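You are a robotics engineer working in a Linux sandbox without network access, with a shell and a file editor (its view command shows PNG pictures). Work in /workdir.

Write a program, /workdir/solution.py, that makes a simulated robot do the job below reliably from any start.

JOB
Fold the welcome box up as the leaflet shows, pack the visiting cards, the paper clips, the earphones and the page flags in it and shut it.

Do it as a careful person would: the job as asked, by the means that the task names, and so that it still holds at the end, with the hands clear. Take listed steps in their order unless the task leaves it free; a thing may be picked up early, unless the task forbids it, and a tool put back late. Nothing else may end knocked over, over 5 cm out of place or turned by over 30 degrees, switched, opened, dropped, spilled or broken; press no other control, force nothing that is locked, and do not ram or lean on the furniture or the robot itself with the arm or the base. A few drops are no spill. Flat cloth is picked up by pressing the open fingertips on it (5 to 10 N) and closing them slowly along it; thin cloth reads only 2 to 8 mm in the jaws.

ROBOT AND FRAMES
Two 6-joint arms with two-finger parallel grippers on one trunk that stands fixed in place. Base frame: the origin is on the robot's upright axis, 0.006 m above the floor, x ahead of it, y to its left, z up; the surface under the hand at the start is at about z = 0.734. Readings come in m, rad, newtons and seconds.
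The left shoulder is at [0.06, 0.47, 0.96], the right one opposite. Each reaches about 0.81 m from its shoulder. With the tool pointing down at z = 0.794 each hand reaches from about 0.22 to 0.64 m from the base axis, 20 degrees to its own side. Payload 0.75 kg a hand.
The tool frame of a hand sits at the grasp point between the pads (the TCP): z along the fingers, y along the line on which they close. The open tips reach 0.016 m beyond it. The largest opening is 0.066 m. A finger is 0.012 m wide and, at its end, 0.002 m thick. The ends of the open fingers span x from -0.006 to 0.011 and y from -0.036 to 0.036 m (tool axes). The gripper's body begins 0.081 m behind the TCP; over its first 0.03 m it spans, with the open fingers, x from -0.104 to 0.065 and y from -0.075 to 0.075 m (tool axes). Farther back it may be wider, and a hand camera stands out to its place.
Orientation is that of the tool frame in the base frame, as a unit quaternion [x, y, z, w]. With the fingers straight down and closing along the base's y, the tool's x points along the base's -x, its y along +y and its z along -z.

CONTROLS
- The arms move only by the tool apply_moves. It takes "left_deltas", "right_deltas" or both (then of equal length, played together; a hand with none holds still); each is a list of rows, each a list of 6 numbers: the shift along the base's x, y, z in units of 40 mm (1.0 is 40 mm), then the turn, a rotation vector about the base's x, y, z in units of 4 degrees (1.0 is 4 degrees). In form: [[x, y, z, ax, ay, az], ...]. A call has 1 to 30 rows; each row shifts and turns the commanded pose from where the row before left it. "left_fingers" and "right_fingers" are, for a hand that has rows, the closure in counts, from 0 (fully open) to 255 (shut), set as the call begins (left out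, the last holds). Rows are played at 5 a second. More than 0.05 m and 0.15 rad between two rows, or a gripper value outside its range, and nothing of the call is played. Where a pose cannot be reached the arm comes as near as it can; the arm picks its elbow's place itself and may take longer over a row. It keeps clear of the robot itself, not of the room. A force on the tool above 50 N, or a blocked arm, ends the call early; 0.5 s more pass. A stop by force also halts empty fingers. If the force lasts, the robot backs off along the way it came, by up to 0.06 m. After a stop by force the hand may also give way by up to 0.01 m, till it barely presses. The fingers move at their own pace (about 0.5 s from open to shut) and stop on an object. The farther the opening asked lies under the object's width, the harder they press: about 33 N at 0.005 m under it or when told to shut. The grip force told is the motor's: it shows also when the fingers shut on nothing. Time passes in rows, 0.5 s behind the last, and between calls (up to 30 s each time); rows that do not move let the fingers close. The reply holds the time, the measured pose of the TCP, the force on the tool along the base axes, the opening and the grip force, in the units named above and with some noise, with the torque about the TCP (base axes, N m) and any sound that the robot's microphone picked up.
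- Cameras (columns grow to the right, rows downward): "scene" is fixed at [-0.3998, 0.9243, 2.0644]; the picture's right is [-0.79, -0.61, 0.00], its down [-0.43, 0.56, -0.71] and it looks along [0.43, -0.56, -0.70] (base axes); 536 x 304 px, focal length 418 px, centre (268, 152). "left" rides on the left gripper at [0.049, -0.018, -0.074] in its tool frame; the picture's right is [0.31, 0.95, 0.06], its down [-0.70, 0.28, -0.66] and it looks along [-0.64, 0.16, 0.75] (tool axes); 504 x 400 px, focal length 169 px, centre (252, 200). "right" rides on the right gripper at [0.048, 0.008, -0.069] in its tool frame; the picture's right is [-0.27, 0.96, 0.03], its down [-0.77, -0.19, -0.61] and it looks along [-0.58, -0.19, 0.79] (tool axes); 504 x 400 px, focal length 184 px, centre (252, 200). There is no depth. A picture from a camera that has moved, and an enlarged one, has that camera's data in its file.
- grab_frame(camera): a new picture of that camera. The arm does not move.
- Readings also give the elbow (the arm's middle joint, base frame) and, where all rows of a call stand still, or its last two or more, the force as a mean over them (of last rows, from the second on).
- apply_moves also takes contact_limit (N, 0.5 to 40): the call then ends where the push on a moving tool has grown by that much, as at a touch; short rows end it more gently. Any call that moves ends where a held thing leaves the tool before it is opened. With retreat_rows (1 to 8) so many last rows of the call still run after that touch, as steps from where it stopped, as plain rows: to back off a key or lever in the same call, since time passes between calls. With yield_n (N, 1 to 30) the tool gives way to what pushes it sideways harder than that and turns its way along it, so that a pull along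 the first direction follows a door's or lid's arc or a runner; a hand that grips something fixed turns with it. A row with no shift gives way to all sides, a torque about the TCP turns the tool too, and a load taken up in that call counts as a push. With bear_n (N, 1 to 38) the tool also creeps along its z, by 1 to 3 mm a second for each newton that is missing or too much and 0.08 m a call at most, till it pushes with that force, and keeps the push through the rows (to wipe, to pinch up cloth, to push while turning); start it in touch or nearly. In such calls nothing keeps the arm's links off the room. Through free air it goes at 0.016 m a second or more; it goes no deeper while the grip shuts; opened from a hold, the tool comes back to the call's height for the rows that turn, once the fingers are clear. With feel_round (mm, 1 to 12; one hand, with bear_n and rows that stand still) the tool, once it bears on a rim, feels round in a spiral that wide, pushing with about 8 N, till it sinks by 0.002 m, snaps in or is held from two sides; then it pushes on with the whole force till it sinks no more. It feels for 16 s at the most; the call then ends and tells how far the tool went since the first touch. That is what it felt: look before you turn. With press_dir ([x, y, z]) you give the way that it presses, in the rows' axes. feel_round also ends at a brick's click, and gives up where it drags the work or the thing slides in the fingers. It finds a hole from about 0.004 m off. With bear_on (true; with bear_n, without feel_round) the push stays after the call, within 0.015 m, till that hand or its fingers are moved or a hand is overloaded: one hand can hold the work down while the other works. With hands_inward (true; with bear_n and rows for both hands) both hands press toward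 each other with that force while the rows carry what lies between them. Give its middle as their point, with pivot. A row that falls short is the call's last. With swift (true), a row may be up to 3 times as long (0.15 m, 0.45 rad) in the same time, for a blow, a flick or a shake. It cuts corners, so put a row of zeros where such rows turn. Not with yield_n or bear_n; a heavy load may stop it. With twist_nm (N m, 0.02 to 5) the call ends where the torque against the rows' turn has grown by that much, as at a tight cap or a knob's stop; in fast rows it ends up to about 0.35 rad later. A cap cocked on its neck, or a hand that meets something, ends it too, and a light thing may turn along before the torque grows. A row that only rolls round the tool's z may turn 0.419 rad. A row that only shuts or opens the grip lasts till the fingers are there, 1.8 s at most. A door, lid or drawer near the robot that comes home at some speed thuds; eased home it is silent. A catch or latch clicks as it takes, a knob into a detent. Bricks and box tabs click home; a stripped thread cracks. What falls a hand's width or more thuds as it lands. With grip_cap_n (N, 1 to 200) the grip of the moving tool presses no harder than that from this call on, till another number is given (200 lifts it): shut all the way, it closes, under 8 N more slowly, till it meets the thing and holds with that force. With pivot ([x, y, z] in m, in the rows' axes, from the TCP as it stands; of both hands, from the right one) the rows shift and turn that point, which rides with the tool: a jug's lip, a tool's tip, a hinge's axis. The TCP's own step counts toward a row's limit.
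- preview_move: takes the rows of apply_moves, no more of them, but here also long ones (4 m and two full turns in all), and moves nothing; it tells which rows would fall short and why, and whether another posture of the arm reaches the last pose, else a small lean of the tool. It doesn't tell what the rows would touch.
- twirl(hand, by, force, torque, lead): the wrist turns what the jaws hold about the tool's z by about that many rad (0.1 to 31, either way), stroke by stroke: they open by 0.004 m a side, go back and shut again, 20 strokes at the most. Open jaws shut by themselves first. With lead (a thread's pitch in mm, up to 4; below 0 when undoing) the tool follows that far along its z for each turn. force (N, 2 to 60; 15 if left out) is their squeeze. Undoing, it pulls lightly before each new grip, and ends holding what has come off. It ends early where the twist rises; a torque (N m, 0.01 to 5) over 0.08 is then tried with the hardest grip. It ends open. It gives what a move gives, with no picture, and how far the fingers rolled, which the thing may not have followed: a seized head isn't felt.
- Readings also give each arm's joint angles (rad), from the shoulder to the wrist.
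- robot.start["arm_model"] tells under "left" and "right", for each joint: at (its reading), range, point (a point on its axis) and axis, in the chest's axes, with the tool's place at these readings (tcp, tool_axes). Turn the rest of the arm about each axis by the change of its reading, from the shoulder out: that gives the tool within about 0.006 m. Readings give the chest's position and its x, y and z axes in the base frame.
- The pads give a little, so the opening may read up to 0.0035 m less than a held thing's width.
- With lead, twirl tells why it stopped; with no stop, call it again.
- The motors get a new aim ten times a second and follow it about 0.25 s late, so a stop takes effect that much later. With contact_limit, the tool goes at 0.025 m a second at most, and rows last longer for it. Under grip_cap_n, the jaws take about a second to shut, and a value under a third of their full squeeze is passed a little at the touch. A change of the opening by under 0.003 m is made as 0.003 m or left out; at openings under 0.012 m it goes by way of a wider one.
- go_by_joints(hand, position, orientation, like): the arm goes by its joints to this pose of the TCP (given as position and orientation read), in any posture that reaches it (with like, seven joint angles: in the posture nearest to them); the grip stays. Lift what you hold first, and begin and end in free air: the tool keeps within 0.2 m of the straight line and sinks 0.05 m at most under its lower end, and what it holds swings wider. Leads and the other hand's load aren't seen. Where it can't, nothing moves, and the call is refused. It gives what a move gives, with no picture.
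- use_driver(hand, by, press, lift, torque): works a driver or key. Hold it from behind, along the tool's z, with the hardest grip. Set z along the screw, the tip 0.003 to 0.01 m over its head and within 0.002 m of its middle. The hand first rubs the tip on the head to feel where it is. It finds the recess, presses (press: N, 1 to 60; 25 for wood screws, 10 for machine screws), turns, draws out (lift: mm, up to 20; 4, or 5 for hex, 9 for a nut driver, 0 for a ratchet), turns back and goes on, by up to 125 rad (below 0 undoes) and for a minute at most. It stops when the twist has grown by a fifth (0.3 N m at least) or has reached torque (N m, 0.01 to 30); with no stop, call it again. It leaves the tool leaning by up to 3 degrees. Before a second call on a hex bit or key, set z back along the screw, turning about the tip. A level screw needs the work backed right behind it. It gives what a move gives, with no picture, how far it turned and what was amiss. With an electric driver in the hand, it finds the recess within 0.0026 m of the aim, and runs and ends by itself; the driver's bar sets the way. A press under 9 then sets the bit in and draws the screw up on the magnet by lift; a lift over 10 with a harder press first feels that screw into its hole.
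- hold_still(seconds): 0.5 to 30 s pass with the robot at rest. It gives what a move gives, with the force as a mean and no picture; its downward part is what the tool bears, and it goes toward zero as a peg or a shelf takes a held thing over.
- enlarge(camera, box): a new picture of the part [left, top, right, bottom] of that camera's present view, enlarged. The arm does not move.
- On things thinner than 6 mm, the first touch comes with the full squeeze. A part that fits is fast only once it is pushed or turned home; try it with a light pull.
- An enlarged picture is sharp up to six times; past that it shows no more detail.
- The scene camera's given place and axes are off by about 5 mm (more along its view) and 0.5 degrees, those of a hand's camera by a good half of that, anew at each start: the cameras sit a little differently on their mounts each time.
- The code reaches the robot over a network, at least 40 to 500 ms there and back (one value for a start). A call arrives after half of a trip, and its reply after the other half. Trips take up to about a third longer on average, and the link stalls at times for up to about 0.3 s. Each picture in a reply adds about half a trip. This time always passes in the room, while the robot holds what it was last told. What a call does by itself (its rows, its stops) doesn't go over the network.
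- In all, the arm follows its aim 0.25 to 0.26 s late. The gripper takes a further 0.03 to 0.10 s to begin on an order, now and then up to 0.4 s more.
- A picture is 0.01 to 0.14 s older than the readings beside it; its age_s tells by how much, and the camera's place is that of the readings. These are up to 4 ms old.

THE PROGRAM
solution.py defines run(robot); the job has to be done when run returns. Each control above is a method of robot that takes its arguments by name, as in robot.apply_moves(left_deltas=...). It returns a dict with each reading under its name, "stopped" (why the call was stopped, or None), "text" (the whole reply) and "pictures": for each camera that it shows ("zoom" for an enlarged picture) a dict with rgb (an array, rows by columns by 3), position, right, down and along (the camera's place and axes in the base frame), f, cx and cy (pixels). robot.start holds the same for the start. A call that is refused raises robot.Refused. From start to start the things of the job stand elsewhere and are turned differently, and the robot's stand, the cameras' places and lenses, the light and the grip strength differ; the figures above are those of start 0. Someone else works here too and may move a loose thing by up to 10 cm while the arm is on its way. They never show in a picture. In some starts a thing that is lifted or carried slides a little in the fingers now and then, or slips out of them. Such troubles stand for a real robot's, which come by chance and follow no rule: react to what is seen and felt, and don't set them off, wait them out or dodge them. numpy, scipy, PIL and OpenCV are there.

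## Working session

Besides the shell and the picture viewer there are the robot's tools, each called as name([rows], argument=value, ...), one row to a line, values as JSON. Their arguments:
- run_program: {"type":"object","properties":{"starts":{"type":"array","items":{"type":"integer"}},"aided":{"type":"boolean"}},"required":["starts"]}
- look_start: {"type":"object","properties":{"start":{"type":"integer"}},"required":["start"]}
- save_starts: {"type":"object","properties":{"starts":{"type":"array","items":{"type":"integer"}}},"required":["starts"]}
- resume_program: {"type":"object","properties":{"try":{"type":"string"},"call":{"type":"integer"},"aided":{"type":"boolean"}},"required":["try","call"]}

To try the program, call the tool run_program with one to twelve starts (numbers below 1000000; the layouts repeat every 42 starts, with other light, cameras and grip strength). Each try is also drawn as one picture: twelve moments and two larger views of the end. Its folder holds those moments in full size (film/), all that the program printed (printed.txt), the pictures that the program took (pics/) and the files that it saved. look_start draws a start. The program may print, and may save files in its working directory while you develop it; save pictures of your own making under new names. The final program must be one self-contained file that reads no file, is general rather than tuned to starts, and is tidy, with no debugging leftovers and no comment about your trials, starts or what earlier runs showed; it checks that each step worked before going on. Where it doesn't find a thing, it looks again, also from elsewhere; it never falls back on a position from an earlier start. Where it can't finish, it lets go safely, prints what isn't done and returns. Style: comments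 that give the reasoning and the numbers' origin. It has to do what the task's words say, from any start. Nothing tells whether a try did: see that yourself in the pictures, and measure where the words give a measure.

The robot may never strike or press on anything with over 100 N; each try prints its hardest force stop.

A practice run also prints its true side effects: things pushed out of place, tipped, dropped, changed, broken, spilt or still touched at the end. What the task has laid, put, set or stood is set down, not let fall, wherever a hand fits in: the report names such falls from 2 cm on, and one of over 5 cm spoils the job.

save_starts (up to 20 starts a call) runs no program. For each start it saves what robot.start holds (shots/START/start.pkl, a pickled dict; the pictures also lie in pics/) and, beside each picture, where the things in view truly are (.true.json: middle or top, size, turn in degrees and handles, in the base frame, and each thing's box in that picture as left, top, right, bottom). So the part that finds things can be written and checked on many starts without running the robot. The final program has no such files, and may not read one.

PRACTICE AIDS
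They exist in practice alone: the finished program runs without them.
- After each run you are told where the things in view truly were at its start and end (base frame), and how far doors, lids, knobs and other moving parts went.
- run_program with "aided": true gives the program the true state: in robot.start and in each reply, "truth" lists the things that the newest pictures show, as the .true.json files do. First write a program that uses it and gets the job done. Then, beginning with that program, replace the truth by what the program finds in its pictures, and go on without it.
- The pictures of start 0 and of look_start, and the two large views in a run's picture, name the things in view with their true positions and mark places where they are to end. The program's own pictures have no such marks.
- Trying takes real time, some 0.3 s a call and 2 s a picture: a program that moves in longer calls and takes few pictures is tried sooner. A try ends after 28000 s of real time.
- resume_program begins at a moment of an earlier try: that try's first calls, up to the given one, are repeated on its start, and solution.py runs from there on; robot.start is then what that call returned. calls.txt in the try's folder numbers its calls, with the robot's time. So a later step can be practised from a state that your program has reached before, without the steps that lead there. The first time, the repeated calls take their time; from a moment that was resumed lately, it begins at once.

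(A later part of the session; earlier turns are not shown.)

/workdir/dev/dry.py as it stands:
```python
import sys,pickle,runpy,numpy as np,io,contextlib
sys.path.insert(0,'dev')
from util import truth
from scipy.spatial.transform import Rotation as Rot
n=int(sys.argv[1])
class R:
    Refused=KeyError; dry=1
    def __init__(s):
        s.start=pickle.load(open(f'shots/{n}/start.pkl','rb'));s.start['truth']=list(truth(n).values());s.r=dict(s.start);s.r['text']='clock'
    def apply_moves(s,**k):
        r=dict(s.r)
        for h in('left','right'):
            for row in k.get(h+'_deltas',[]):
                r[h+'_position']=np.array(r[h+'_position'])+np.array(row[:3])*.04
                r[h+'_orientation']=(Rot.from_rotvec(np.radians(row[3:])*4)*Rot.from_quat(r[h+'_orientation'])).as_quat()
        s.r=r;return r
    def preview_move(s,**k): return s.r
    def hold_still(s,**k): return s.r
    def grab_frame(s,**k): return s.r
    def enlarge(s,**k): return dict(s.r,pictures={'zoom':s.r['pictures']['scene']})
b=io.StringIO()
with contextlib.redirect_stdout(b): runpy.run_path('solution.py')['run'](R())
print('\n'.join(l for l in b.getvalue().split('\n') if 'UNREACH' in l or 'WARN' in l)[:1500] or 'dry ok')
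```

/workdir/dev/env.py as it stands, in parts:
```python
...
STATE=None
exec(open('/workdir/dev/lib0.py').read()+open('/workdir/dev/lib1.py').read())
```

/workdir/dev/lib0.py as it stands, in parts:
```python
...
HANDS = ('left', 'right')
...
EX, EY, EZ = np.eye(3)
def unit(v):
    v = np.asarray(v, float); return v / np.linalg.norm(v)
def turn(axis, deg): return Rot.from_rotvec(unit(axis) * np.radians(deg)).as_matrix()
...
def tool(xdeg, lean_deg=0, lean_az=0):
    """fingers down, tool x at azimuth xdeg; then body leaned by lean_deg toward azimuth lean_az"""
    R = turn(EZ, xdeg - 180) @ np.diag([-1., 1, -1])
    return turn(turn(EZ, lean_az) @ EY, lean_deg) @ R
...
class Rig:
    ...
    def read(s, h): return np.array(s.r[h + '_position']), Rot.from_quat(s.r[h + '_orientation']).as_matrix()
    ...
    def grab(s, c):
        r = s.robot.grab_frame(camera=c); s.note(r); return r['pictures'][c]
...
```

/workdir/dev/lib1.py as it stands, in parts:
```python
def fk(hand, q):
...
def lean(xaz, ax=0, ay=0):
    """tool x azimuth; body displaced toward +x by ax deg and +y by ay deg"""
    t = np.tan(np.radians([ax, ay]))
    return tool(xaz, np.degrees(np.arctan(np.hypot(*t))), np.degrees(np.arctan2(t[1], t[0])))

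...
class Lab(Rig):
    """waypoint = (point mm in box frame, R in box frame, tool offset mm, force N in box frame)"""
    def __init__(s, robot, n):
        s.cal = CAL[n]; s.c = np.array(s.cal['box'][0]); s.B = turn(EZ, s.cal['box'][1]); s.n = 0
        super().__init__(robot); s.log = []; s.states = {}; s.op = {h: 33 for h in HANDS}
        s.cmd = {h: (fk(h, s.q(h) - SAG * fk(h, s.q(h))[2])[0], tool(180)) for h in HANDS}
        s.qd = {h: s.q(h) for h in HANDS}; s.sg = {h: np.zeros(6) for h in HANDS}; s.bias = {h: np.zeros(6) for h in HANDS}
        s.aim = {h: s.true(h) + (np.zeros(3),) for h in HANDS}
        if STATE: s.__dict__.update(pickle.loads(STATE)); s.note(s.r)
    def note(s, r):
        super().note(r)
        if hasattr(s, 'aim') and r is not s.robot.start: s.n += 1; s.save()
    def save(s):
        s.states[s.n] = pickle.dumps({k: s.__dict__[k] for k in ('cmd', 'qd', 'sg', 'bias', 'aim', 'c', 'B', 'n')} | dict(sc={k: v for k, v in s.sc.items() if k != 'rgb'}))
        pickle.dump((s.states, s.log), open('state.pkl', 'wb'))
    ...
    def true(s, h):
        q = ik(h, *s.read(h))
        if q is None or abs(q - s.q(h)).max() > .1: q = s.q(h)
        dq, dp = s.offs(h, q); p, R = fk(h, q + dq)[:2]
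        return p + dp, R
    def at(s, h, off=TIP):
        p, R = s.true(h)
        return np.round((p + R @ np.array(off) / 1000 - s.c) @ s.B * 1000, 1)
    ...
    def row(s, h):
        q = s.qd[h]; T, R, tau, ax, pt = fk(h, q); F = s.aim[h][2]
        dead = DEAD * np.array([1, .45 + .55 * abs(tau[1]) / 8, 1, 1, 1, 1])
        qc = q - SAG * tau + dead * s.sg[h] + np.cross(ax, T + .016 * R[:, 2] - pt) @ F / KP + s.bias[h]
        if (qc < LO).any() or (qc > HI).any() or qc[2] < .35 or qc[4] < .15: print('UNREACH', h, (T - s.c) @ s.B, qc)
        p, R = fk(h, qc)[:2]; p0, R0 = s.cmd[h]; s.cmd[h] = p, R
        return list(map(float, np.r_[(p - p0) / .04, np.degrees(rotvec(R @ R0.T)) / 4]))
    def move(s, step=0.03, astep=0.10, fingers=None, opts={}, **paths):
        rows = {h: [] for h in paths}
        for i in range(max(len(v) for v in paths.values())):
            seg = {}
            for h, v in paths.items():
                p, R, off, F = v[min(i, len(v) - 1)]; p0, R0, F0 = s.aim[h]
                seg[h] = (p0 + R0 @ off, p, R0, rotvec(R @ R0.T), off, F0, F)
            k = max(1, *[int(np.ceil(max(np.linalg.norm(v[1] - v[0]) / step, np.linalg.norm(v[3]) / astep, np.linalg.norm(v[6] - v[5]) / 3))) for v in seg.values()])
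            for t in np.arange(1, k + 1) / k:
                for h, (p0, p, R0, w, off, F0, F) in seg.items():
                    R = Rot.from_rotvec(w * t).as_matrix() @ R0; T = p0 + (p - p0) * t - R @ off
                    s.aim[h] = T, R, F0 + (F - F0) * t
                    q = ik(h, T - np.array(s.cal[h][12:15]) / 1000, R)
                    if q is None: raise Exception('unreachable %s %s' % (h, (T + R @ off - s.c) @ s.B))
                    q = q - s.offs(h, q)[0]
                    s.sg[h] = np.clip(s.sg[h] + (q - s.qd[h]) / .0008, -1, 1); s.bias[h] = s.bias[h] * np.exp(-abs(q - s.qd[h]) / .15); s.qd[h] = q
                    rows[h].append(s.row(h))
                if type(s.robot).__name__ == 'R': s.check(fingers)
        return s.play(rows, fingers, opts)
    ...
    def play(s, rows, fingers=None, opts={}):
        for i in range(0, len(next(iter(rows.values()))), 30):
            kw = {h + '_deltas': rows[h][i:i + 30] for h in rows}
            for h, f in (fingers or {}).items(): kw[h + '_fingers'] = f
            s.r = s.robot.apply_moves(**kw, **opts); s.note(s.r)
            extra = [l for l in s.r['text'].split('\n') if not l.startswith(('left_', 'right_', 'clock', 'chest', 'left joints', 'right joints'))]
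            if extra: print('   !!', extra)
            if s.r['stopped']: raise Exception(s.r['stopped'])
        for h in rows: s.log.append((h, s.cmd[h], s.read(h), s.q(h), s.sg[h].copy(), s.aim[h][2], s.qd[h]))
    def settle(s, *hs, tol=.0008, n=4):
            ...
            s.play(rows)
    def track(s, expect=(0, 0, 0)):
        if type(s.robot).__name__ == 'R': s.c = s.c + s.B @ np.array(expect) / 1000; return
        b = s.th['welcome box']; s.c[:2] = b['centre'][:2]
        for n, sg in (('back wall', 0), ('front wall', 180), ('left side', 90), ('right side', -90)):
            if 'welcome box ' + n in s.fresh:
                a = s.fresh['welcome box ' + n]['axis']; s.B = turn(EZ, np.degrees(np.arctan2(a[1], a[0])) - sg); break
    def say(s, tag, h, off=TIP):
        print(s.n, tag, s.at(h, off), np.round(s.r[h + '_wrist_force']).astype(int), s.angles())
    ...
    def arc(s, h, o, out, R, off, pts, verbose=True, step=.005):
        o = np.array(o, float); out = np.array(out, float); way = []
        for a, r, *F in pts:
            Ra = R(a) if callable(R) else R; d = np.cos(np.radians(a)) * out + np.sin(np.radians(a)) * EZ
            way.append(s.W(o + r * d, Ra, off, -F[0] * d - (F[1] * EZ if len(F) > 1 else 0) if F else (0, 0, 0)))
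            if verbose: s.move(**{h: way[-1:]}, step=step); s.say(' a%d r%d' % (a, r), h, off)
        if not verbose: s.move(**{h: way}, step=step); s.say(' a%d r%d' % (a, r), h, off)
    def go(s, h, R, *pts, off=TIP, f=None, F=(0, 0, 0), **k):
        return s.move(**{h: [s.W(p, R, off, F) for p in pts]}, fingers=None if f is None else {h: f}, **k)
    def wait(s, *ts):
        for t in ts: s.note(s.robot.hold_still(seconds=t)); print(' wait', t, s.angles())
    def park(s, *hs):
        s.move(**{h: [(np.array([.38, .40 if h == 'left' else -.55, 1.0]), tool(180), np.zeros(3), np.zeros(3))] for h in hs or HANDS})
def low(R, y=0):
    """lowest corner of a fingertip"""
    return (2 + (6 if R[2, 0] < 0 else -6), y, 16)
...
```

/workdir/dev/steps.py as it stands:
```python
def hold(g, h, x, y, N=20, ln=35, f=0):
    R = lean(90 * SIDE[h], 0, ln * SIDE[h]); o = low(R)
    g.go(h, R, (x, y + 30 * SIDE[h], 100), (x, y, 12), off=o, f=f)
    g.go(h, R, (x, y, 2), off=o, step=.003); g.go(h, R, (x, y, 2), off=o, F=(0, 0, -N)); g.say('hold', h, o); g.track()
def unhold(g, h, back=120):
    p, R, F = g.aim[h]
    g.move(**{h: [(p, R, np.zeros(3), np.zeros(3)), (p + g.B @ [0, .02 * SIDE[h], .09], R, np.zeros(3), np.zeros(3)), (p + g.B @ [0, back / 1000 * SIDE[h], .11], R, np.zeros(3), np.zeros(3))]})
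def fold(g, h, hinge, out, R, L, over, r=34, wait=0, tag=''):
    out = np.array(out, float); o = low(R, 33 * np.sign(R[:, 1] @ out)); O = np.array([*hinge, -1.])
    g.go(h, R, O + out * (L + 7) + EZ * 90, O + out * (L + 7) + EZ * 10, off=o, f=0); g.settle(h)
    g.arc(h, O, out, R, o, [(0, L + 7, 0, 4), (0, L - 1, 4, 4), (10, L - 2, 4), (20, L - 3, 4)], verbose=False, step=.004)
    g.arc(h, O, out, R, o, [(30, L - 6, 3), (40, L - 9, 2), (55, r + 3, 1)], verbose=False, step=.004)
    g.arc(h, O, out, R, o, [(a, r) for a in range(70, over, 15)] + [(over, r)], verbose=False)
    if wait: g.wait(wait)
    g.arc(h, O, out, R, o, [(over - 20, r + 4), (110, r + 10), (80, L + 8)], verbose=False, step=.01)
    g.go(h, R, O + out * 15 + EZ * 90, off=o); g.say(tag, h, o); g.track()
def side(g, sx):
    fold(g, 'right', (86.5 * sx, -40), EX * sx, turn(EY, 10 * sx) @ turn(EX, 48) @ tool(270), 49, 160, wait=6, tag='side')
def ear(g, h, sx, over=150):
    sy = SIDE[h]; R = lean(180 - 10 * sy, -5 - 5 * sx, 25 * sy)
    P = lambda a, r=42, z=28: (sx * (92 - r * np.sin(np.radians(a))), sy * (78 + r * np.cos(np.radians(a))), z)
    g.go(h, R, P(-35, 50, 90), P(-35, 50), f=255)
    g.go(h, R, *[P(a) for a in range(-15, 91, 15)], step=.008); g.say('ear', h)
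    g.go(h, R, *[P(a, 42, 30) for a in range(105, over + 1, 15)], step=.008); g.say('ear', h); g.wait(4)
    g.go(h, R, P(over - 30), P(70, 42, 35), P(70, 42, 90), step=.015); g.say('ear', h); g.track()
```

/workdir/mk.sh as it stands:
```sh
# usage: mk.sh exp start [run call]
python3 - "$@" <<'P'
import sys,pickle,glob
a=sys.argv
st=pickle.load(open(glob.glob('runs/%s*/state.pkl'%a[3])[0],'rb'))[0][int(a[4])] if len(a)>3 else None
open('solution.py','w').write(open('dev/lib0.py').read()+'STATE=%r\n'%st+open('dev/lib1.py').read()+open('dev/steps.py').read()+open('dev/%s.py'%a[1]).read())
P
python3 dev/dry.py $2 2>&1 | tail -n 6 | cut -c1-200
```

run_program(starts=[16], aided=true)

```text
start 16: the program ran to its end; ended at 98 s after 39 calls; force stops 0; side effects: welcome is still touched; picture: runs/016_start16/film.png
truly, at the start (base frame, m): welcome box middle [0.366, -0.017, 0.749], turned -2.0 degrees; visiting cards middle [0.567, 0.383, 0.758], turned -18.0 degrees; welcome box inside top [0.366, -0.015, 0.751], turned -2.0 degrees; paper clips middle [0.58, -0.365, 0.757], turned 79.0 degrees; earphones middle [0.421, -0.372, 0.759], turned 132.0 degrees; page flags middle [0.61, 0.256, 0.756], turned 101.0 degrees; welcome box back wall middle [0.371, 0.089, 0.749], turned to -0.0 degrees (shut 90.0, open 0.0); welcome box left back ear middle [0.26, 0.093, 0.749], turned to 0.0 degrees (shut 90.0, open 0.0); welcome box lid middle [0.375, 0.19, 0.749], turned to 0.0 degrees (shut 90.0, open 0.0); welcome box left lid wing middle [0.274, 0.197, 0.749], turned to 0.0 degrees (shut 90.0, open 0.0); welcome box left side middle [0.255, -0.013, 0.749], turned to 0.0 degrees (shut 90.0, open 0.0); welcome box right back ear middle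 [0.482, 0.084, 0.749], turned to 0.0 degrees (shut 90.0, open 0.0); welcome box right lid wing middle [0.476, 0.189, 0.749], turned to 0.0 degrees (shut 90.0, open 0.0); welcome box lid flap middle [0.379, 0.286, 0.749], turned to 0.0 degrees (shut 90.0, open 0.0); welcome box inner wall middle [0.36, -0.179, 0.749], turned to 0.0 degrees (shut 90.0, open 0.0); welcome box wall top middle [0.361, -0.151, 0.749], turned to -0.0 degrees (shut 90.0, open 0.0)
truly, at the end (base frame, m): welcome box middle [0.394, -0.024, 0.749], turned -2.0 degrees; visiting cards middle [0.567, 0.383, 0.758], turned -18.0 degrees; welcome box inside top [0.394, -0.023, 0.751], turned -2.0 degrees; paper clips middle [0.58, -0.365, 0.757], turned 79.0 degrees; earphones middle [0.421, -0.372, 0.759], turned 132.0 degrees; page flags middle [0.61, 0.256, 0.756], turned 101.0 degrees; welcome box back wall middle [0.398, 0.082, 0.749], turned to 0.0 degrees (shut 90.0, open 0.0); welcome box right side middle [0.506, -0.028, 0.75], turned to 2.5 degrees (shut 90.0, open 0.0); welcome box front wall middle [0.391, -0.131, 0.749], turned to 0.0 degrees (shut 90.0, open 0.0); welcome box left side middle [0.283, -0.021, 0.749], turned to 0.0 degrees (shut 90.0, open 0.0); welcome box right front ear middle [0.502, -0.135, 0.75], turned to 0.0 degrees (shut 90.0, open 0.0); welcome box wall top middle [0.39, -0.158, 0.749], turned to -0.0 degrees (shut 90.0, open 0.0); welcome box inner wall middle [0.389, -0.186, 0.749], turned to -0.0 degrees (shut 90.0, open 0.0); welcome box right back ear middle [0.509, 0.078, 0.75], turned to 0.0 degrees (shut 90.0, open 0.0); welcome box left back ear middle [0.287, 0.085, 0.749], turned to 0.0 degrees (shut 90.0, open 0.0); welcome box left front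 ear middle [0.28, -0.128, 0.749], turned to 0.0 degrees (shut 90.0, open 0.0)
truly, parts that move: welcome box back wall turns from 90 (shut) to 0 (open) degrees: -0 at the start, -0 to -0 on the way, 0 at the end; welcome box left back ear turns from 90 (shut) to 0 (open) degrees: 0 at the start, 0 to 0 on the way, 0 at the end; welcome box lid turns from 90 (shut) to 0 (open) degrees: 0 at the start, 0 to 0 on the way, -0 at the end; welcome box left lid wing turns from 90 (shut) to 0 (open) degrees: 0 at the start, 0 to 0 on the way, 0 at the end; welcome box left side turns from 90 (shut) to 0 (open) degrees: 0 at the start, 0 to 8.4 on the way, 0 at the end; welcome box right back ear turns from 90 (shut) to 0 (open) degrees: 0 at the start, 0 to 0 on the way, 0 at the end; welcome box right lid wing turns from 90 (shut) to 0 (open) degrees: 0 at the start, 0 to 0 on the way, 0 at the end; welcome box lid flap turns from 90 (shut) to 0 (open) degrees: 0 at the start, 0 to 0 on the way, 0 at the end
5 hold [ 0.8 24.7  1.8] [-3  6 13]  box[ 1 -1  1] y-2 t0
7 hold [ 3.1 21.1  5.2] [ 4 -3 19]  box[1 0 1] y-1 t0
[ 0.395  -0.024   0.7478]
13  a20 r46 [131.7 -46.5  10.2] [15  4 -8] RS13 box[-2 -1  1] y-2 t0
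14  a55 r37 [107.6 -41.8  27.8] [ 8  4 -4] RS2 box[-3 -1  1] y-3 t0
15  a160 r34 [ 55.5 -42.5   9.2] [1 0 3] RS2
 wait 6 RS2 box[-3 -2  1] y-3 t0
17  a80 r57 [ 95.1 -40.1  53.7] [-7 -4  2] RS2
18 side [101.4 -40.4  88.7] [ 0  0 -4] RS2
24  a20 r46 [-133.2  -44.9    6.3] [-5 -2 -8] LS8 RS2 box[1 1 1] y-2 t0
25  a55 r37 [-103.4  -42.4   27.2] [-1  0 -4] RS2 box[3 2 1] y-2 t0
26  a160 r34 [-54.1 -39.4   9.9] [-4 -4  4] RS2
 wait 6 RS2
28  a80 r57 [-95.5 -40.8  55.1] [ 5  4 -4] RS2
29 side [-100.2  -41.2   88.2] [ 3  3 -4] RS2
31 ear [-49.1 -79.6  27. ] [-4 -3  2] RS2 box[-1  0  1] y-2 t0
32 ear [-69.  -42.1  29.4] [3 2 0] RS2
 wait 4 RS2
34 ear [-53.3 -92.4  89.8] [ 0  0 -5] RS2
36 ear [ 50.9 -79.   27. ] [-5 -5  2] RS2 box[0 0 1] y-2 t0
37 ear [ 71.3 -43.4  29.1] [-6 -5  2] RS2
 wait 4 RS2
39 ear [ 52.3 -92.1  90. ] [ 0  0 -4] RS2
```

```bash
cd /workdir && python3 - <<'E'
s=open('/workdir/dev/lib1.py').read()
s=s.replace("""                if type(s.robot).__name__ == 'R': s.check""","""                if s.holder and s.holder not in paths:
                    k2 = s.holder; s.aim[k2] = s.aim[k2][:2] + (np.r_[-.8 * s.aim[h][2][:2], s.aim[k2][2][2]],); rows.setdefault(k2, []).append(s.row(k2))
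                if type(s.robot).__name__ == 'R': s.check""")
s=s.replace("s.log = []; s.states = {};","s.log = []; s.states = {}; s.holder = None;").replace("'c', 'B', 'n')}","'c', 'B', 'n', 'holder')}")
s=s.replace("""-F[0] * d - (F[1] * EZ if len(F) > 1 else 0) if F else (0, 0, 0)))""","""-F[0] * d - F[1] * EZ + F[2] * np.cross(np.cross(out, EZ), d)))""")
s=s.replace("            Ra = R(a) if","            F = F + [0, 0, 0]; Ra = R(a) if")
open('/workdir/dev/lib1.py','w').write(s)
s=open('/workdir/dev/steps.py').read()
a=s.index("    g.arc(h, O, out, R, o, [(0, L + 7");b=s.index("    if wait: g.wait")
s=s[:a]+"""    A = lambda *p, **k: g.arc(h, O, out, R, o, p, verbose=False, **k)
    A((0, L + 7, 0, 4), (0, L - 1, 3, 4), (0, L - 1, 8, 4), (10, L - 1, 8, 0, 3), (25, L - 1, 8, 0, 4), step=.004)
    A((20, L + 7), (0, L + 7, 0, 3), (0, L - 5, 3, 2))
    A((15, L - 5, 4, 0, 3), (30, L - 7, 3, 0, 4), (45, L - 10, 1, 0, 4), step=.004)
    A(*[(a, r, 0, 0, 4) for a in [*range(60, over, 15), over]])
"""+s[b:]
s=s.replace("g.say('hold', h, o); g.track()","g.say('hold', h, o); g.track(); g.holder = h").replace("    p, R, F = g.aim[h]\n","    p, R, F = g.aim[h]; g.holder = None\n").replace("49, 160","49, 145")
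open('/workdir/dev/steps.py','w').write(s)
E
sh mk.sh e1 16
```

```text
WARN 14 hands 192 table 9 platform 62 [array([-76., 137.,  20.]), array([100., -47.,  25.])]
WARN 19 hands 149 table 31 platform 7 [array([-76., 137.,  20.]), array([-113.,  -47.,   58.])]
WARN 24 hands 143 table 12 platform 3 [array([-76., 137.,  20.]), array([-113.,  -47.,   28.])]
WARN 25 hands 144 table 25 platform 10 [array([-76., 137.,  20.]), array([-106.,  -47.,   41.])]
WARN 26 hands 142 table 9 platform 14 [array([-76., 137.,  20.]), array([-100.,  -47.,   25.])]
WARN 31 hands 187 table 31 platform 11 [array([-76., 137.,  20.]), array([-119., -125.,   43.])]
```

run_program(starts=[16], aided=true)

```text
start 16: the program ran to its end; ended at 105 s after 41 calls; force stops 0; side effects: welcome is still touched; picture: runs/017_start16/film.png
truly, at the start (base frame, m): welcome box middle [0.366, -0.017, 0.749], turned -2.0 degrees; visiting cards middle [0.567, 0.383, 0.758], turned -18.0 degrees; welcome box inside top [0.366, -0.015, 0.751], turned -2.0 degrees; paper clips middle [0.58, -0.365, 0.757], turned 79.0 degrees; earphones middle [0.421, -0.372, 0.759], turned 132.0 degrees; page flags middle [0.61, 0.256, 0.756], turned 101.0 degrees; welcome box back wall middle [0.371, 0.089, 0.749], turned to -0.0 degrees (shut 90.0, open 0.0); welcome box left back ear middle [0.26, 0.093, 0.749], turned to 0.0 degrees (shut 90.0, open 0.0); welcome box lid middle [0.375, 0.19, 0.749], turned to 0.0 degrees (shut 90.0, open 0.0); welcome box left lid wing middle [0.274, 0.197, 0.749], turned to 0.0 degrees (shut 90.0, open 0.0); welcome box left side middle [0.255, -0.013, 0.749], turned to 0.0 degrees (shut 90.0, open 0.0); welcome box right back ear middle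 [0.482, 0.084, 0.749], turned to 0.0 degrees (shut 90.0, open 0.0); welcome box right lid wing middle [0.476, 0.189, 0.749], turned to 0.0 degrees (shut 90.0, open 0.0); welcome box lid flap middle [0.379, 0.286, 0.749], turned to 0.0 degrees (shut 90.0, open 0.0); welcome box inner wall middle [0.36, -0.179, 0.749], turned to 0.0 degrees (shut 90.0, open 0.0); welcome box wall top middle [0.361, -0.151, 0.749], turned to -0.0 degrees (shut 90.0, open 0.0)
truly, at the end (base frame, m): welcome box middle [0.401, -0.021, 0.749], turned 0.0 degrees; visiting cards middle [0.567, 0.383, 0.758], turned -18.0 degrees; welcome box inside top [0.401, -0.02, 0.751], turned 0.0 degrees; paper clips middle [0.58, -0.365, 0.757], turned 79.0 degrees; earphones middle [0.421, -0.372, 0.759], turned 132.0 degrees; page flags middle [0.61, 0.256, 0.756], turned 101.0 degrees; welcome box right front ear middle [0.471, -0.102, 0.784], turned to 85.6 degrees (shut 90.0, open 0.0); welcome box back wall middle [0.401, 0.085, 0.749], turned to 0.0 degrees (shut 90.0, open 0.0); welcome box right side middle [0.498, -0.022, 0.772], turned to 64.7 degrees (shut 90.0, open 0.0); welcome box left side middle [0.29, -0.021, 0.752], turned to 5.5 degrees (shut 90.0, open 0.0); welcome box front wall middle [0.4, -0.128, 0.749], turned to 0.0 degrees (shut 90.0, open 0.0); welcome box wall top middle [0.4, -0.156, 0.749], turned to -0.0 degrees (shut 90.0, open 0.0); welcome box right back ear middle [0.498, 0.084, 0.771], turned to 0.0 degrees (shut 90.0, open 0.0); welcome box inner wall middle [0.4, -0.183, 0.749], turned to -0.0 degrees (shut 90.0, open 0.0); welcome box left back ear middle [0.291, 0.085, 0.752], turned to 0.0 degrees (shut 90.0, open 0.0); welcome box left front ear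 middle [0.289, -0.128, 0.752], turned to 0.0 degrees (shut 90.0, open 0.0)
truly, parts that move: welcome box back wall turns from 90 (shut) to 0 (open) degrees: -0 at the start, -0 to -0 on the way, 0 at the end; welcome box left back ear turns from 90 (shut) to 0 (open) degrees: 0 at the start, 0 to 0 on the way, 0 at the end; welcome box lid turns from 90 (shut) to 0 (open) degrees: 0 at the start, 0 to 0 on the way, -0 at the end; welcome box left lid wing turns from 90 (shut) to 0 (open) degrees: 0 at the start, 0 to 0 on the way, 0 at the end; welcome box left side turns from 90 (shut) to 0 (open) degrees: 0 at the start, 0 to 21.3 on the way, 5.5 at the end; welcome box right back ear turns from 90 (shut) to 0 (open) degrees: 0 at the start, 0 to 0 on the way, 0 at the end; welcome box right lid wing turns from 90 (shut) to 0 (open) degrees: 0 at the start, 0 to 0 on the way, 0 at the end; welcome box lid flap turns from 90 (shut) to 0 (open) degrees: 0 at the start, 0 to 0 on the way, 0 at the end
5 hold [ 0.8 24.1  1.8] [-5  6 13]  box[ 1 -1  1] y-2 t0
7 hold [ 3.5 20.5  5.3] [ 0  2 23]  box[2 0 1] y-1 t0
[ 0.396  -0.024   0.7478]
13  a25 r48 [128.7 -43.6  23.4] [17  4 -4] RS30 box[0 0 1] y-1 t0
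14  a0 r44 [132.6 -42.2   0.4] [14  6 -4] RS13
15  a45 r39 [114.7 -41.9  29.3] [13  4 -6] RS54 box[ 0 -1  1] y-1 t0
16  a145 r34 [ 68.9 -40.5  30.5] [ 5  0 13] RS122
 wait 6 RS122 box[-1 -1  1] y-1 t0
18  a80 r57 [ 94.2 -39.   54. ] [-7 -5  2] RS71
19 side [100.6 -39.2  89.4] [ 0  0 -4] RS71
25  a25 r48 [-133.3  -44.2   11.8] [-11  -1  -6] LS16 RS71 box[0 1 1] y-1 t0
26  a0 r44 [-141.5  -43.1   -1.4] [-18 -21  24] LS1 RS71
27  a45 r39 [-131.2  -43.3   15.9] [-12  -6  -6] LS21 RS71
28  a145 r34 [-54.2 -46.1  12.6] [-4 -2  3] LS6 RS71 box[6 4 1] y0 t0
 wait 6 LS6 RS71
30  a80 r57 [-96.3 -41.6  53.7] [ 5  4 -4] LS6 RS71
31 side [-101.8  -42.    87.4] [ 4  4 -4] LS6 RS71
33 ear [-49.7 -79.7  26.8] [-3 -4  2] LS6 RS71 box[0 0 1] y0 t0
34 ear [-70.6 -43.5  27.7] [ 4  5 -4] LS6 RS71
 wait 4 LS6 RS71
36 ear [-52.4 -92.9  89.5] [ 0  0 -4] LS6 RS71
38 ear [ 53.4 -82.4  27.4] [-6 -5  2] LS6 RS85 RF89
39 ear [ 70.7 -43.3  28.5] [-7 -6  2] LS6 RS65 RF148
 wait 4 LS6 RS65 RF148
41 ear [ 52.1 -92.1  89.9] [ 0  1 -4] LS6 RS65 RF86
```

```bash
cd /workdir && python3 - <<'E'
s=open('/workdir/dev/lib1.py').read()
s=s.replace("qc[2] < .35 or qc[4] < .15: print('UNREACH', h, (T - s.c) @ s.B, qc)","qc[2] < .35 or qc[4] < .3:\n            if getattr(s, 'w2', 0) != s.n: print('UNREACH', s.n, h, np.round((T - s.c) @ s.B * 1000), qc.round(2))\n            s.w2 = s.n")
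s=s.replace("""            s.r = s.robot.apply_moves(**kw, **opts); s.note(s.r)
            extra""","""            s.r = s.robot.apply_moves(**kw, **opts); s.note(s.r)
            if type(s.robot).__name__ == 'R':
                for h in HANDS: p, R = fk(h, s.qd[h])[:2]; s.r.update({h + '_position': p, h + '_orientation': Rot.from_matrix(R).as_quat(), h + '_joint angles': np.insert(s.qd[h], 2, 0)})
            extra""")
open('/workdir/dev/lib1.py','w').write(s)
s=open('/workdir/dev/steps.py').read()
s=s.replace("(86.5 * sx, -40), EX * sx, turn(EY, 10 * sx) @ turn(EX, 48)","(86.5 * sx, -55), EX * sx, turn(EY, 10 * sx) @ turn(EX, 22 + 14 * sx)")
s=s.replace("def ear(g, h, sx, over=150):","def ear(g, h, sx, over=135):").replace("-5 - 5 * sx, 25 * sy","5 - 5 * sx, 20 * sy")
open('/workdir/dev/steps.py','w').write(s)
E
cat > dev/e1.py <<'E'
def run(robot):
    g = Lab(robot, 16); g.park(); g.grab('scene')
    hold(g, 'left', 0, 50, 8, 40)
    HL = lean(90, 0, 40); g.go('left', HL, (34, 55, 2), off=low(HL), F=(4, 0, -8), step=.005); g.track((30, 0, 0))
    g.go('left', HL, tuple(g.at('left', low(HL))[:2]) + (2,), off=low(HL), F=(0, 0, -20)); g.say('hold', 'left'); g.track(); print(g.c)
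    side(g, 1); side(g, -1)
    ear(g, 'right', -1); ear(g, 'right', 1)
    g.park('right'); unhold(g, 'left'); hold(g, 'right', 0, -10, 15, 35)
    ear(g, 'left', -1); ear(g, 'left', 1)
E
sh mk.sh e1 16
```

```text
WARN 19 hands 10 table 22 platform 85 [array([ 4., 59., 19.]), array([-33., -49.,  45.])]
WARN 21 hands 9 table 22 platform 85 [array([ 4., 59., 19.]), array([-32., -49.,  47.])]
WARN 40 hands 8 table 31 platform 104 [array([-47.,  72.,  45.]), array([ -0., -13.,  20.])]
WARN 42 hands 6 table 31 platform 98 [array([-52.,  63.,  44.]), array([ -0., -13.,  20.])]
WARN 45 hands 9 table 31 platform 133 [array([55., 67., 45.]), array([ -0., -13.,  20.])]
WARN 47 hands 6 table 31 platform 133 [array([59., 63., 44.]), array([ -0., -13.,  20.])]
```

```bash
cd /workdir && python3 - <<'E'
s=open('/workdir/dev/steps.py').read()
s=s.replace("fold(g, 'right', (86.5 * sx, -55), EX * sx, turn(EY, 10 * sx) @ turn(EX, 22 + 14 * sx) @ tool(270)","fold(g, 'left', (86.5 * sx, 55), EX * sx, turn(EY, 10 * sx) @ turn(EX, -23 - 13 * sx) @ tool(90)")
open('/workdir/dev/steps.py','w').write(s)
E
cat > dev/e1.py <<'E'
def run(robot):
    g = Lab(robot, 16); g.park(); g.grab('scene')
    hold(g, 'right', 0, -50, 8, 40)
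    HL = lean(270, 0, -40); g.go('right', HL, (34, -30, 2), off=low(HL), F=(3.5, 2, -8), step=.005); g.track((30, 17, 0))
    g.go('right', HL, tuple(g.at('right', low(HL))[:2]) + (2,), off=low(HL), F=(0, 0, -20)); g.say('hold', 'right'); g.track(); print(g.c)
    side(g, 1); side(g, -1)
    ear(g, 'left', -1); ear(g, 'left', 1)
    g.park('left'); unhold(g, 'right'); hold(g, 'left', 0, 30, 15, 35, 255)
    ear(g, 'right', -1); ear(g, 'right', 1)
E
sh mk.sh e1 16
```

```text
WARN 19 hands 11 table 22 platform 90 [array([-33.,  50.,  46.]), array([  4., -51.,  19.])]
WARN 21 hands 10 table 22 platform 90 [array([-32.,  50.,  47.]), array([  4., -51.,  19.])]
```

run_program(starts=[16], aided=true)

```text
start 16: the program ran to its end; ended at 149 s after 54 calls; force stops 0; side effects: welcome is still touched; picture: runs/018_start16/film.png
truly, at the start (base frame, m): welcome box middle [0.366, -0.017, 0.749], turned -2.0 degrees; visiting cards middle [0.567, 0.383, 0.758], turned -18.0 degrees; welcome box inside top [0.366, -0.015, 0.751], turned -2.0 degrees; paper clips middle [0.58, -0.365, 0.757], turned 79.0 degrees; earphones middle [0.421, -0.372, 0.759], turned 132.0 degrees; page flags middle [0.61, 0.256, 0.756], turned 101.0 degrees; welcome box back wall middle [0.371, 0.089, 0.749], turned to -0.0 degrees (shut 90.0, open 0.0); welcome box left back ear middle [0.26, 0.093, 0.749], turned to 0.0 degrees (shut 90.0, open 0.0); welcome box lid middle [0.375, 0.19, 0.749], turned to 0.0 degrees (shut 90.0, open 0.0); welcome box left lid wing middle [0.274, 0.197, 0.749], turned to 0.0 degrees (shut 90.0, open 0.0); welcome box left side middle [0.255, -0.013, 0.749], turned to 0.0 degrees (shut 90.0, open 0.0); welcome box right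 back ear middle [0.482, 0.084, 0.749], turned to 0.0 degrees (shut 90.0, open 0.0); welcome box right lid wing middle [0.476, 0.189, 0.749], turned to 0.0 degrees (shut 90.0, open 0.0); welcome box lid flap middle [0.379, 0.286, 0.749], turned to 0.0 degrees (shut 90.0, open 0.0); welcome box inner wall middle [0.36, -0.179, 0.749], turned to 0.0 degrees (shut 90.0, open 0.0); welcome box wall top middle [0.361, -0.151, 0.749], turned to -0.0 degrees (shut 90.0, open 0.0)
truly, at the end (base frame, m): welcome box middle [0.396, 0.007, 0.749], turned 0.0 degrees; visiting cards middle [0.567, 0.383, 0.758], turned -18.0 degrees; welcome box inside top [0.396, 0.009, 0.751], turned 0.0 degrees; paper clips middle [0.58, -0.365, 0.757], turned 79.0 degrees; earphones middle [0.421, -0.372, 0.759], turned 132.0 degrees; page flags middle [0.61, 0.256, 0.756], turned 101.0 degrees; welcome box right front ear middle [0.463, -0.074, 0.781], turned to 81.9 degrees (shut 90.0, open 0.0); welcome box back wall middle [0.395, 0.114, 0.749], turned to 0.0 degrees (shut 90.0, open 0.0); welcome box right back ear middle [0.463, 0.09, 0.781], turned to 81.0 degrees (shut 90.0, open 0.0); welcome box right side middle [0.49, 0.008, 0.773], turned to 72.2 degrees (shut 90.0, open 0.0); welcome box left side middle [0.285, 0.007, 0.749], turned to 0.0 degrees (shut 90.0, open 0.0); welcome box front wall middle [0.396, -0.099, 0.749], turned to 0.0 degrees (shut 90.0, open 0.0); welcome box wall top middle [0.397, -0.127, 0.749], turned to -0.0 degrees (shut 90.0, open 0.0); welcome box left back ear middle [0.284, 0.112, 0.749], turned to 0.0 degrees (shut 90.0, open 0.0); welcome box inner wall middle [0.397, -0.154, 0.749], turned to -0.0 degrees (shut 90.0, open 0.0); welcome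 box left front ear middle [0.285, -0.101, 0.749], turned to 0.0 degrees (shut 90.0, open 0.0)
truly, parts that move: welcome box back wall turns from 90 (shut) to 0 (open) degrees: -0 at the start, -0 to -0 on the way, 0 at the end; welcome box left back ear turns from 90 (shut) to 0 (open) degrees: 0 at the start, 0 to 0 on the way, 0 at the end; welcome box lid turns from 90 (shut) to 0 (open) degrees: 0 at the start, 0 to 0 on the way, 0 at the end; welcome box left lid wing turns from 90 (shut) to 0 (open) degrees: 0 at the start, 0 to 0 on the way, 0 at the end; welcome box left side turns from 90 (shut) to 0 (open) degrees: 0 at the start, 0 to 15.5 on the way, 0 at the end; welcome box right back ear turns from 90 (shut) to 0 (open) degrees: 0 at the start, 0 to 140.7 on the way, 81 at the end; welcome box right lid wing turns from 90 (shut) to 0 (open) degrees: 0 at the start, 0 to 0 on the way, 0 at the end; welcome box lid flap turns from 90 (shut) to 0 (open) degrees: 0 at the start, 0 to 0 on the way, 0 at the end
5 hold [  1.5 -49.9   0.9] [-1 -4 12]  box[1 1 1] y-2 t0
7 hold [  5.4 -47.5   4.7] [-5 -3 20]  box[1 0 1] y-1 t0
[0.397  0.006  0.7478]
11  a25 r48 [128.2  64.4  14.4] [19 -4 -6] RS18 box[-2  2  1] y1 t0
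12  a0 r44 [130.9  57.4  -0.2] [12 -5 -2] RS2 box[-3  2  1] y1 t0
13  a45 r39 [117.9  59.6  28.8] [15 -5 -4] RS39 box[-4  3  1] y2 t0
14  a145 r34 [62.5 55.4 26.1] [ 7 -2  6] RS127 RF-4
 wait 6 RS127 RF-5
16  a80 r57 [94.3 55.3 52.8] [-9  5  2] RS74 RF-1
17 side [99.7 55.  87.3] [ 0  0 -4] RS74 RF-1
23  a25 r48 [-130.3   58.9   12.6] [-9  3 -8] LS16 RS74 RF-1 box[ 2 -1  1] y1 t0
24  a0 r44 [-142.4   58.1   -1.5] [-14  16  16] RS74 RF-1
25  a45 r39 [-105.3   54.8   29.2] [-2  1 -4] RS74 RF-1
26  a145 r34 [-56.3  58.8  12.9] [-5  5  2] RS74 RF-1
 wait 6 RS74 RF-1
28  a80 r57 [-97.3  55.4  53.1] [ 4 -7 -3] RS74 RF-1
29 side [-102.9   55.7   86.9] [ 0  0 -4] RS74 RF-1
31 ear [-51.5  79.2  24.8] [-5  6  1] RS74 RF-1 box[0 0 1] y1 t0
32 ear [-63.2  48.3  26.9] [-4  6  2] RS74 RF-1
 wait 4 RS74 RF-1
34 ear [-54.5  92.2  88.3] [ 0  0 -3] RS74 RF-1
36 ear [52.3 81.7 25.6] [-6  7  2] RS90 RF-1 RB94
37 ear [62.7 51.4 26.6] [-7  8  3] RS75 RF-1 RB140
 wait 4 RS75 RF-1 RB141 box[0 0 1] y0 t0
39 ear [52.1 94.  87.6] [-1  0 -4] RS71 RF-1 RB81
44 hold [-0.2 28.   1.8] [-4  6 21] RS71 RF-1 RB81 box[1 0 1] y0 t0
46 ear [-49.1 -80.6  27.7] [-4 -6  2] RS71 RF-1 RB81 box[0 0 1] y0 t0
47 ear [-61.1 -50.2  30.9] [-4 -6  2] RS71 RF-1 RB81
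 wait 4 RS71 RF-1 RB81
49 ear [-52.8 -93.8  91.6] [-1  1 -4] RS71 RF-1 RB81
51 ear [ 54.  -83.6  29.3] [-7 -7  3] RS88 RF90 RB81
52 ear [ 65.4 -53.2  30.1] [-7 -8  2] RS76 RF142 RB81
 wait 4 RS76 RF142 RB81 box[ 0 -1  1] y0 t0
54 ear [ 53.6 -93.7  90.7] [ 0  0 -4] RS72 RF82 RB81
```

```bash
cd /workdir && python3 - <<'E'
s=open('/workdir/dev/lib1.py').read()
s=s.replace("""    def track(s,""","""    def servo(s, h, off, free, tol=1.5, Fmax=10, n=5):
        '''raise the push along the free directions (box frame) till the tip is at its aim'''
        T = s.B @ np.array([unit(v) for v in free]).T; off = np.array(off) / 1000
        for i in range(n):
            p, R, F = s.aim[h]; pt_, Rt = s.true(h); e = T.T @ (p + R @ off - pt_ - Rt @ off)
            if np.linalg.norm(e) < tol / 1000: return True
            _, _, _, ax, pt = fk(h, s.qd[h]); J = np.cross(ax, p + R @ off - pt); K = np.linalg.inv(J.T @ (J / KP[:, None]))
            f0 = T.T @ F; d = T.T @ K @ T @ e; f = f0 + d * np.clip(np.linalg.norm(d), 1, 3) / np.linalg.norm(d)
            if np.linalg.norm(f) > Fmax:
                if np.linalg.norm(f0) > Fmax - .1: return False
                f *= Fmax / np.linalg.norm(f)
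            s.move(**{h: [(p + R @ off, R, off, F + T @ (f - f0))]})
            if s.talk: s.say('   servo %s' % f.round(1), h, off * 1000)
        return False
    talk = False
    def track(s,""")
s=s.replace("np.cross(ax, T + .016 * R[:, 2] - pt) @ F","np.cross(ax, T + R @ s.off[h] - pt) @ F")
s=s.replace("                seg[h] = (p0","                s.off[h] = off; seg[h] = (p0").replace("s.holder = None;","s.holder = None; s.off = {h: np.zeros(3) for h in HANDS};").replace("'n', 'holder')","'n', 'holder', 'off')")
open('/workdir/dev/lib1.py','w').write(s)
s=open('/workdir/dev/steps.py').read()
a=s.index("def fold");b=s.index("def side")
s=s[:a]+"""def pry(g, h, hinge, out, R, L, top=28, Ft=4):
    out = np.array(out, float); o = low(R, 33 * np.sign(R[:, 1] @ out)); O = np.array([*hinge, 0.]); al = np.cross(out, EZ)
    A = lambda *p, **k: g.arc(h, O, out, R, o, p, verbose=False, **k)
    g.go(h, R, O + out * (L + 5) + EZ * 90, O + out * (L + 5) + EZ * 8, off=o, f=0); g.settle(h)
    A((-1, L + 5, 0, 3), step=.003); O[2] = g.at(h, o)[2]
    A((0, L - 1, 1, 1), (0, L - 1, 8, 1), step=.003)
    A((10, L - 1, 8, 0, Ft), (top, L - 1, 8, 0, Ft + 1), step=.004); g.servo(h, o, [turn(al, top) @ EZ], tol=2, Fmax=12)
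    A((top - 5, L + 8), (3, L + 8)); g.servo(h, o, [EZ], tol=1.5, Fmax=4)
    return O, o
def fold(g, h, hinge, out, R, L, over, r=34, wait=0, tag=''):
    O, o = pry(g, h, hinge, out, R, L); al = np.cross(out, EZ)
    A = lambda *p, **k: g.arc(h, O, out, R, o, p, verbose=False, **k)
    A((4, L - 5, 3), (15, L - 5, 5, 0, 3), (30, L - 7, 4, 0, 4), (45, L - 10, 1, 0, 4), step=.004)
    A(*[(a, r, 0, 0, 4) for a in [*range(60, over, 15), over]]); g.servo(h, o, [turn(al, over) @ EZ], tol=1.5, Fmax=12)
    if wait: g.wait(wait)
    A((over - 20, r + 4), (110, r + 10), (80, L + 8), step=.01)
    g.go(h, R, O + out * 15 + EZ * 90, off=o); g.say(tag, h, o); g.track()
"""+s[b:]
s=s.replace("49, 145, wait=6","49, 150, wait=15")
open('/workdir/dev/steps.py','w').write(s)
E
sed -i 's/    side(g, 1); side/    g.talk = True; side(g, 1); side/' dev/e1.py; sh mk.sh e1 16
```

```text
WARN 23 hands 10 table 22 platform 90 [array([-33.,  50.,  46.]), array([  4., -51.,  19.])]
WARN 25 hands 8 table 22 platform 93 [array([-30.,  50.,  45.]), array([  4., -51.,  19.])]
```

run_program(starts=[16], aided=true)

```text
start 16: the program crashed; ended at 165 s after 63 calls; force stops 0; side effects: welcome is still touched; picture: runs/019_start16/film.png
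truly, at the start (base frame, m): welcome box middle [0.366, -0.017, 0.749], turned -2.0 degrees; visiting cards middle [0.567, 0.383, 0.758], turned -18.0 degrees; welcome box inside top [0.366, -0.015, 0.751], turned -2.0 degrees; paper clips middle [0.58, -0.365, 0.757], turned 79.0 degrees; earphones middle [0.421, -0.372, 0.759], turned 132.0 degrees; page flags middle [0.61, 0.256, 0.756], turned 101.0 degrees; welcome box back wall middle [0.371, 0.089, 0.749], turned to -0.0 degrees (shut 90.0, open 0.0); welcome box left back ear middle [0.26, 0.093, 0.749], turned to 0.0 degrees (shut 90.0, open 0.0); welcome box lid middle [0.375, 0.19, 0.749], turned to 0.0 degrees (shut 90.0, open 0.0); welcome box left lid wing middle [0.274, 0.197, 0.749], turned to 0.0 degrees (shut 90.0, open 0.0); welcome box left side middle [0.255, -0.013, 0.749], turned to 0.0 degrees (shut 90.0, open 0.0); welcome box right back ear middle [0.482, 0.084, 0.749], turned to 0.0 degrees (shut 90.0, open 0.0); welcome box right lid wing middle [0.476, 0.189, 0.749], turned to 0.0 degrees (shut 90.0, open 0.0); welcome box lid flap middle [0.379, 0.286, 0.749], turned to 0.0 degrees (shut 90.0, open 0.0); welcome box inner wall middle [0.36, -0.179, 0.749], turned to 0.0 degrees (shut 90.0, open 0.0); welcome box wall top middle [0.361, -0.151, 0.749], turned to -0.0 degrees (shut 90.0, open 0.0)
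truly, at the end (base frame, m): welcome box middle [0.427, 0.023, 0.749], turned 7.0 degrees; visiting cards middle [0.567, 0.383, 0.758], turned -18.0 degrees; welcome box inside top [0.427, 0.024, 0.751], turned 7.0 degrees; paper clips middle [0.58, -0.365, 0.757], turned 79.0 degrees; earphones middle [0.421, -0.372, 0.759], turned 132.0 degrees; page flags middle [0.61, 0.256, 0.756], turned 101.0 degrees; welcome box back wall middle [0.414, 0.128, 0.749], turned to 0.1 degrees (shut 90.0, open 0.0); welcome box left front ear middle [0.354, -0.094, 0.774], turned to 5.4 degrees (shut 90.0, open 0.0); welcome box right side middle [0.516, 0.034, 0.774], turned to 83.5 degrees (shut 90.0, open 0.0); welcome box left side middle [0.338, 0.012, 0.774], turned to 82.0 degrees (shut 90.0, open 0.0); welcome box right back ear middle [0.498, 0.137, 0.774], turned to 10.9 degrees (shut 90.0, open 0.0); welcome box left back ear middle [0.325, 0.117, 0.773], turned to 0.9 degrees (shut 90.0, open 0.0); welcome box front wall middle [0.44, -0.083, 0.749], turned to -0.0 degrees (shut 90.0, open 0.0); welcome box wall top middle [0.443, -0.11, 0.749], turned to -0.0 degrees (shut 90.0, open 0.0); welcome box inner wall middle [0.447, -0.138, 0.75], turned to 1.4 degrees (shut 90.0, open 0.0); welcome box right front ear middle [0.534, -0.072, 0.773], turned to -11.3 degrees (shut 90.0, open 0.0)
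truly, parts that move: welcome box back wall turns from 90 (shut) to 0 (open) degrees: -0 at the start, -7.5 to 0.4 on the way, 0.1 at the end; welcome box left back ear turns from 90 (shut) to 0 (open) degrees: 0 at the start, -6.5 to 17.3 on the way, 0.9 at the end; welcome box lid turns from 90 (shut) to 0 (open) degrees: 0 at the start, 0 to 0 on the way, 0 at the end; welcome box left lid wing turns from 90 (shut) to 0 (open) degrees: 0 at the start, 0 to 0.1 on the way, 0.1 at the end; welcome box left side turns from 90 (shut) to 0 (open) degrees: 0 at the start, 0 to 137.7 on the way, 82 at the end; welcome box right back ear turns from 90 (shut) to 0 (open) degrees: 0 at the start, -12.1 to 27.1 on the way, 10.9 at the end; welcome box right lid wing turns from 90 (shut) to 0 (open) degrees: 0 at the start, 0 to 0.1 on the way, 0.1 at the end; welcome box lid flap turns from 90 (shut) to 0 (open) degrees: 0 at the start, 0 to 0 on the way, 0 at the end
39    servo [10.] [-58.8  49.7  21.1] [-8  1 16] LS132 RS83 LF-21 RF-11 RB-1
40    servo [12.] [-56.7  49.6  19.2] [-8  1 16] LS138 RS83 LF-38 RF-11 LB-5 RB-1
 wait 15 LS138 RS83 LF-38 RF-11 LB-6 RB-1 box[ 8 -5  1] y2 t0
42  a80 r57 [-96.3  55.7  53.6] [ 5 -7 -2] LS82 RS83 LF-20 RF-11 LB-1
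43 side [-101.8   55.1   87.8] [ 0  0 -4] LS82 RS83 LF-20 RF-11 LB-1 RB-1
45 ear [-65.7  84.3  24.3] [-15  18  11] LS117 RS83 LF-20 RF-11 LB17 FW2 BW-8 box[10 -4  4] y0 t2
46 ear [-64.2  49.2  28.3] [-5  5  2] LS113 RS83 LF-20 RF-11 LB3 FW1 box[ 18 -10   1] y-2 t0
 wait 4 LS113 RS83 LF-20 RF-11 LB3 FW1
48 ear [-53.8  93.1  89.1] [ 0  1 -4] LS82 RS83 LF-20 RF-11 LB5 FW1
50 ear [ 76.6 113.   28.2] [-6 16  5] LS82 RS98 LF-20 RF-11 RB26 FW1 BW-2 box[0 1 2] y-2 t0
51 ear [92.1 85.1 30.7] [-6 17  6] LS82 RS95 LF-20 RF-11 RB27 FW1 BW-0 box[0 1 1] y-2 t0
 wait 4 LS82 RS95 LF-20 RF-11 RB27 FW1 BW-0 box[-1  0  1] y-2 t0
53 ear [52.  94.2 88.6] [ 0  0 -4] LS82 RS84 LF-20 RF-11 RB11 FW1 box[-13   9   1] y5 t0
58 hold [-0.6 29.6  1.8] [-3  5 19] LS82 RS84 LF-20 RF-11 LB5 RB11 FW1 box[-2 -1  1] y5 t0
60 ear [ -43.9 -105.5   25.8] [-12 -25  14] LS114 RS84 LF25 RF-11 LB4 RB11 FW-10 WT8 IW1 box[18 11  6] y7 t2
61 ear [-37.3 -93.7  25.4] [ -8 -33  15] LS114 RS84 LF25 RF-11 LB2 RB11 FW-10 WT8 IW1 box[26 18  6] y7 t2
 wait 4 LS102 RS84 LF13 RF-11 LB1 RB11 FW-1 WT1 IW1 box[26 19  2] y7 t0
63 ear [-54.2 -92.4  90.4] [ 0  0 -3] LS82 RS84 LF5 RF-11 LB1 RB11 IW1 box[26 19  1] y7 t0
Traceback (most recent call last):
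  File "solution.py", line 295, in run
    ear(g, 'right', -1); ear(g, 'right', 1)
                         ~~~^^^^^^^^^^^^^^^
  File "solution.py", line 283, in ear
    g.go(h, R, P(-35, 50, 90), P(-35, 50), f=255)
    ~~~~^^^^^^^^^^^^^^^^^^^^^^^^^^^^^^^^^^^^^^^^^
  File "solution.py", line 234, in go
    return s.move(**{h: [s.W(p, R, off, F) for p in pts]}, fingers=None if f is None else {h: f}, **k)
           ~~~~~~^^^^^^^^^^^^^^^^^^^^^^^^^^^^^^^^^^^^^^^^^^^^^^^^^^^^^^^^^^^^^^^^^^^^^^^^^^^^^^^^^^^^^
  File "solution.py", line 158, in move
    if q is None: raise Exception('unreachable %s %s' % (h, (T + R @ off - s.c) @ s.B))
                  ^^^^^^^^^^^^^^^^^^^^^^^^^^^^^^^^^^^^^^^^^^^^^^^^^^^^^^^^^^^^^^^^^^^^^
Exception: unreachable right [ 0.1207 -0.119   0.09  ]
```

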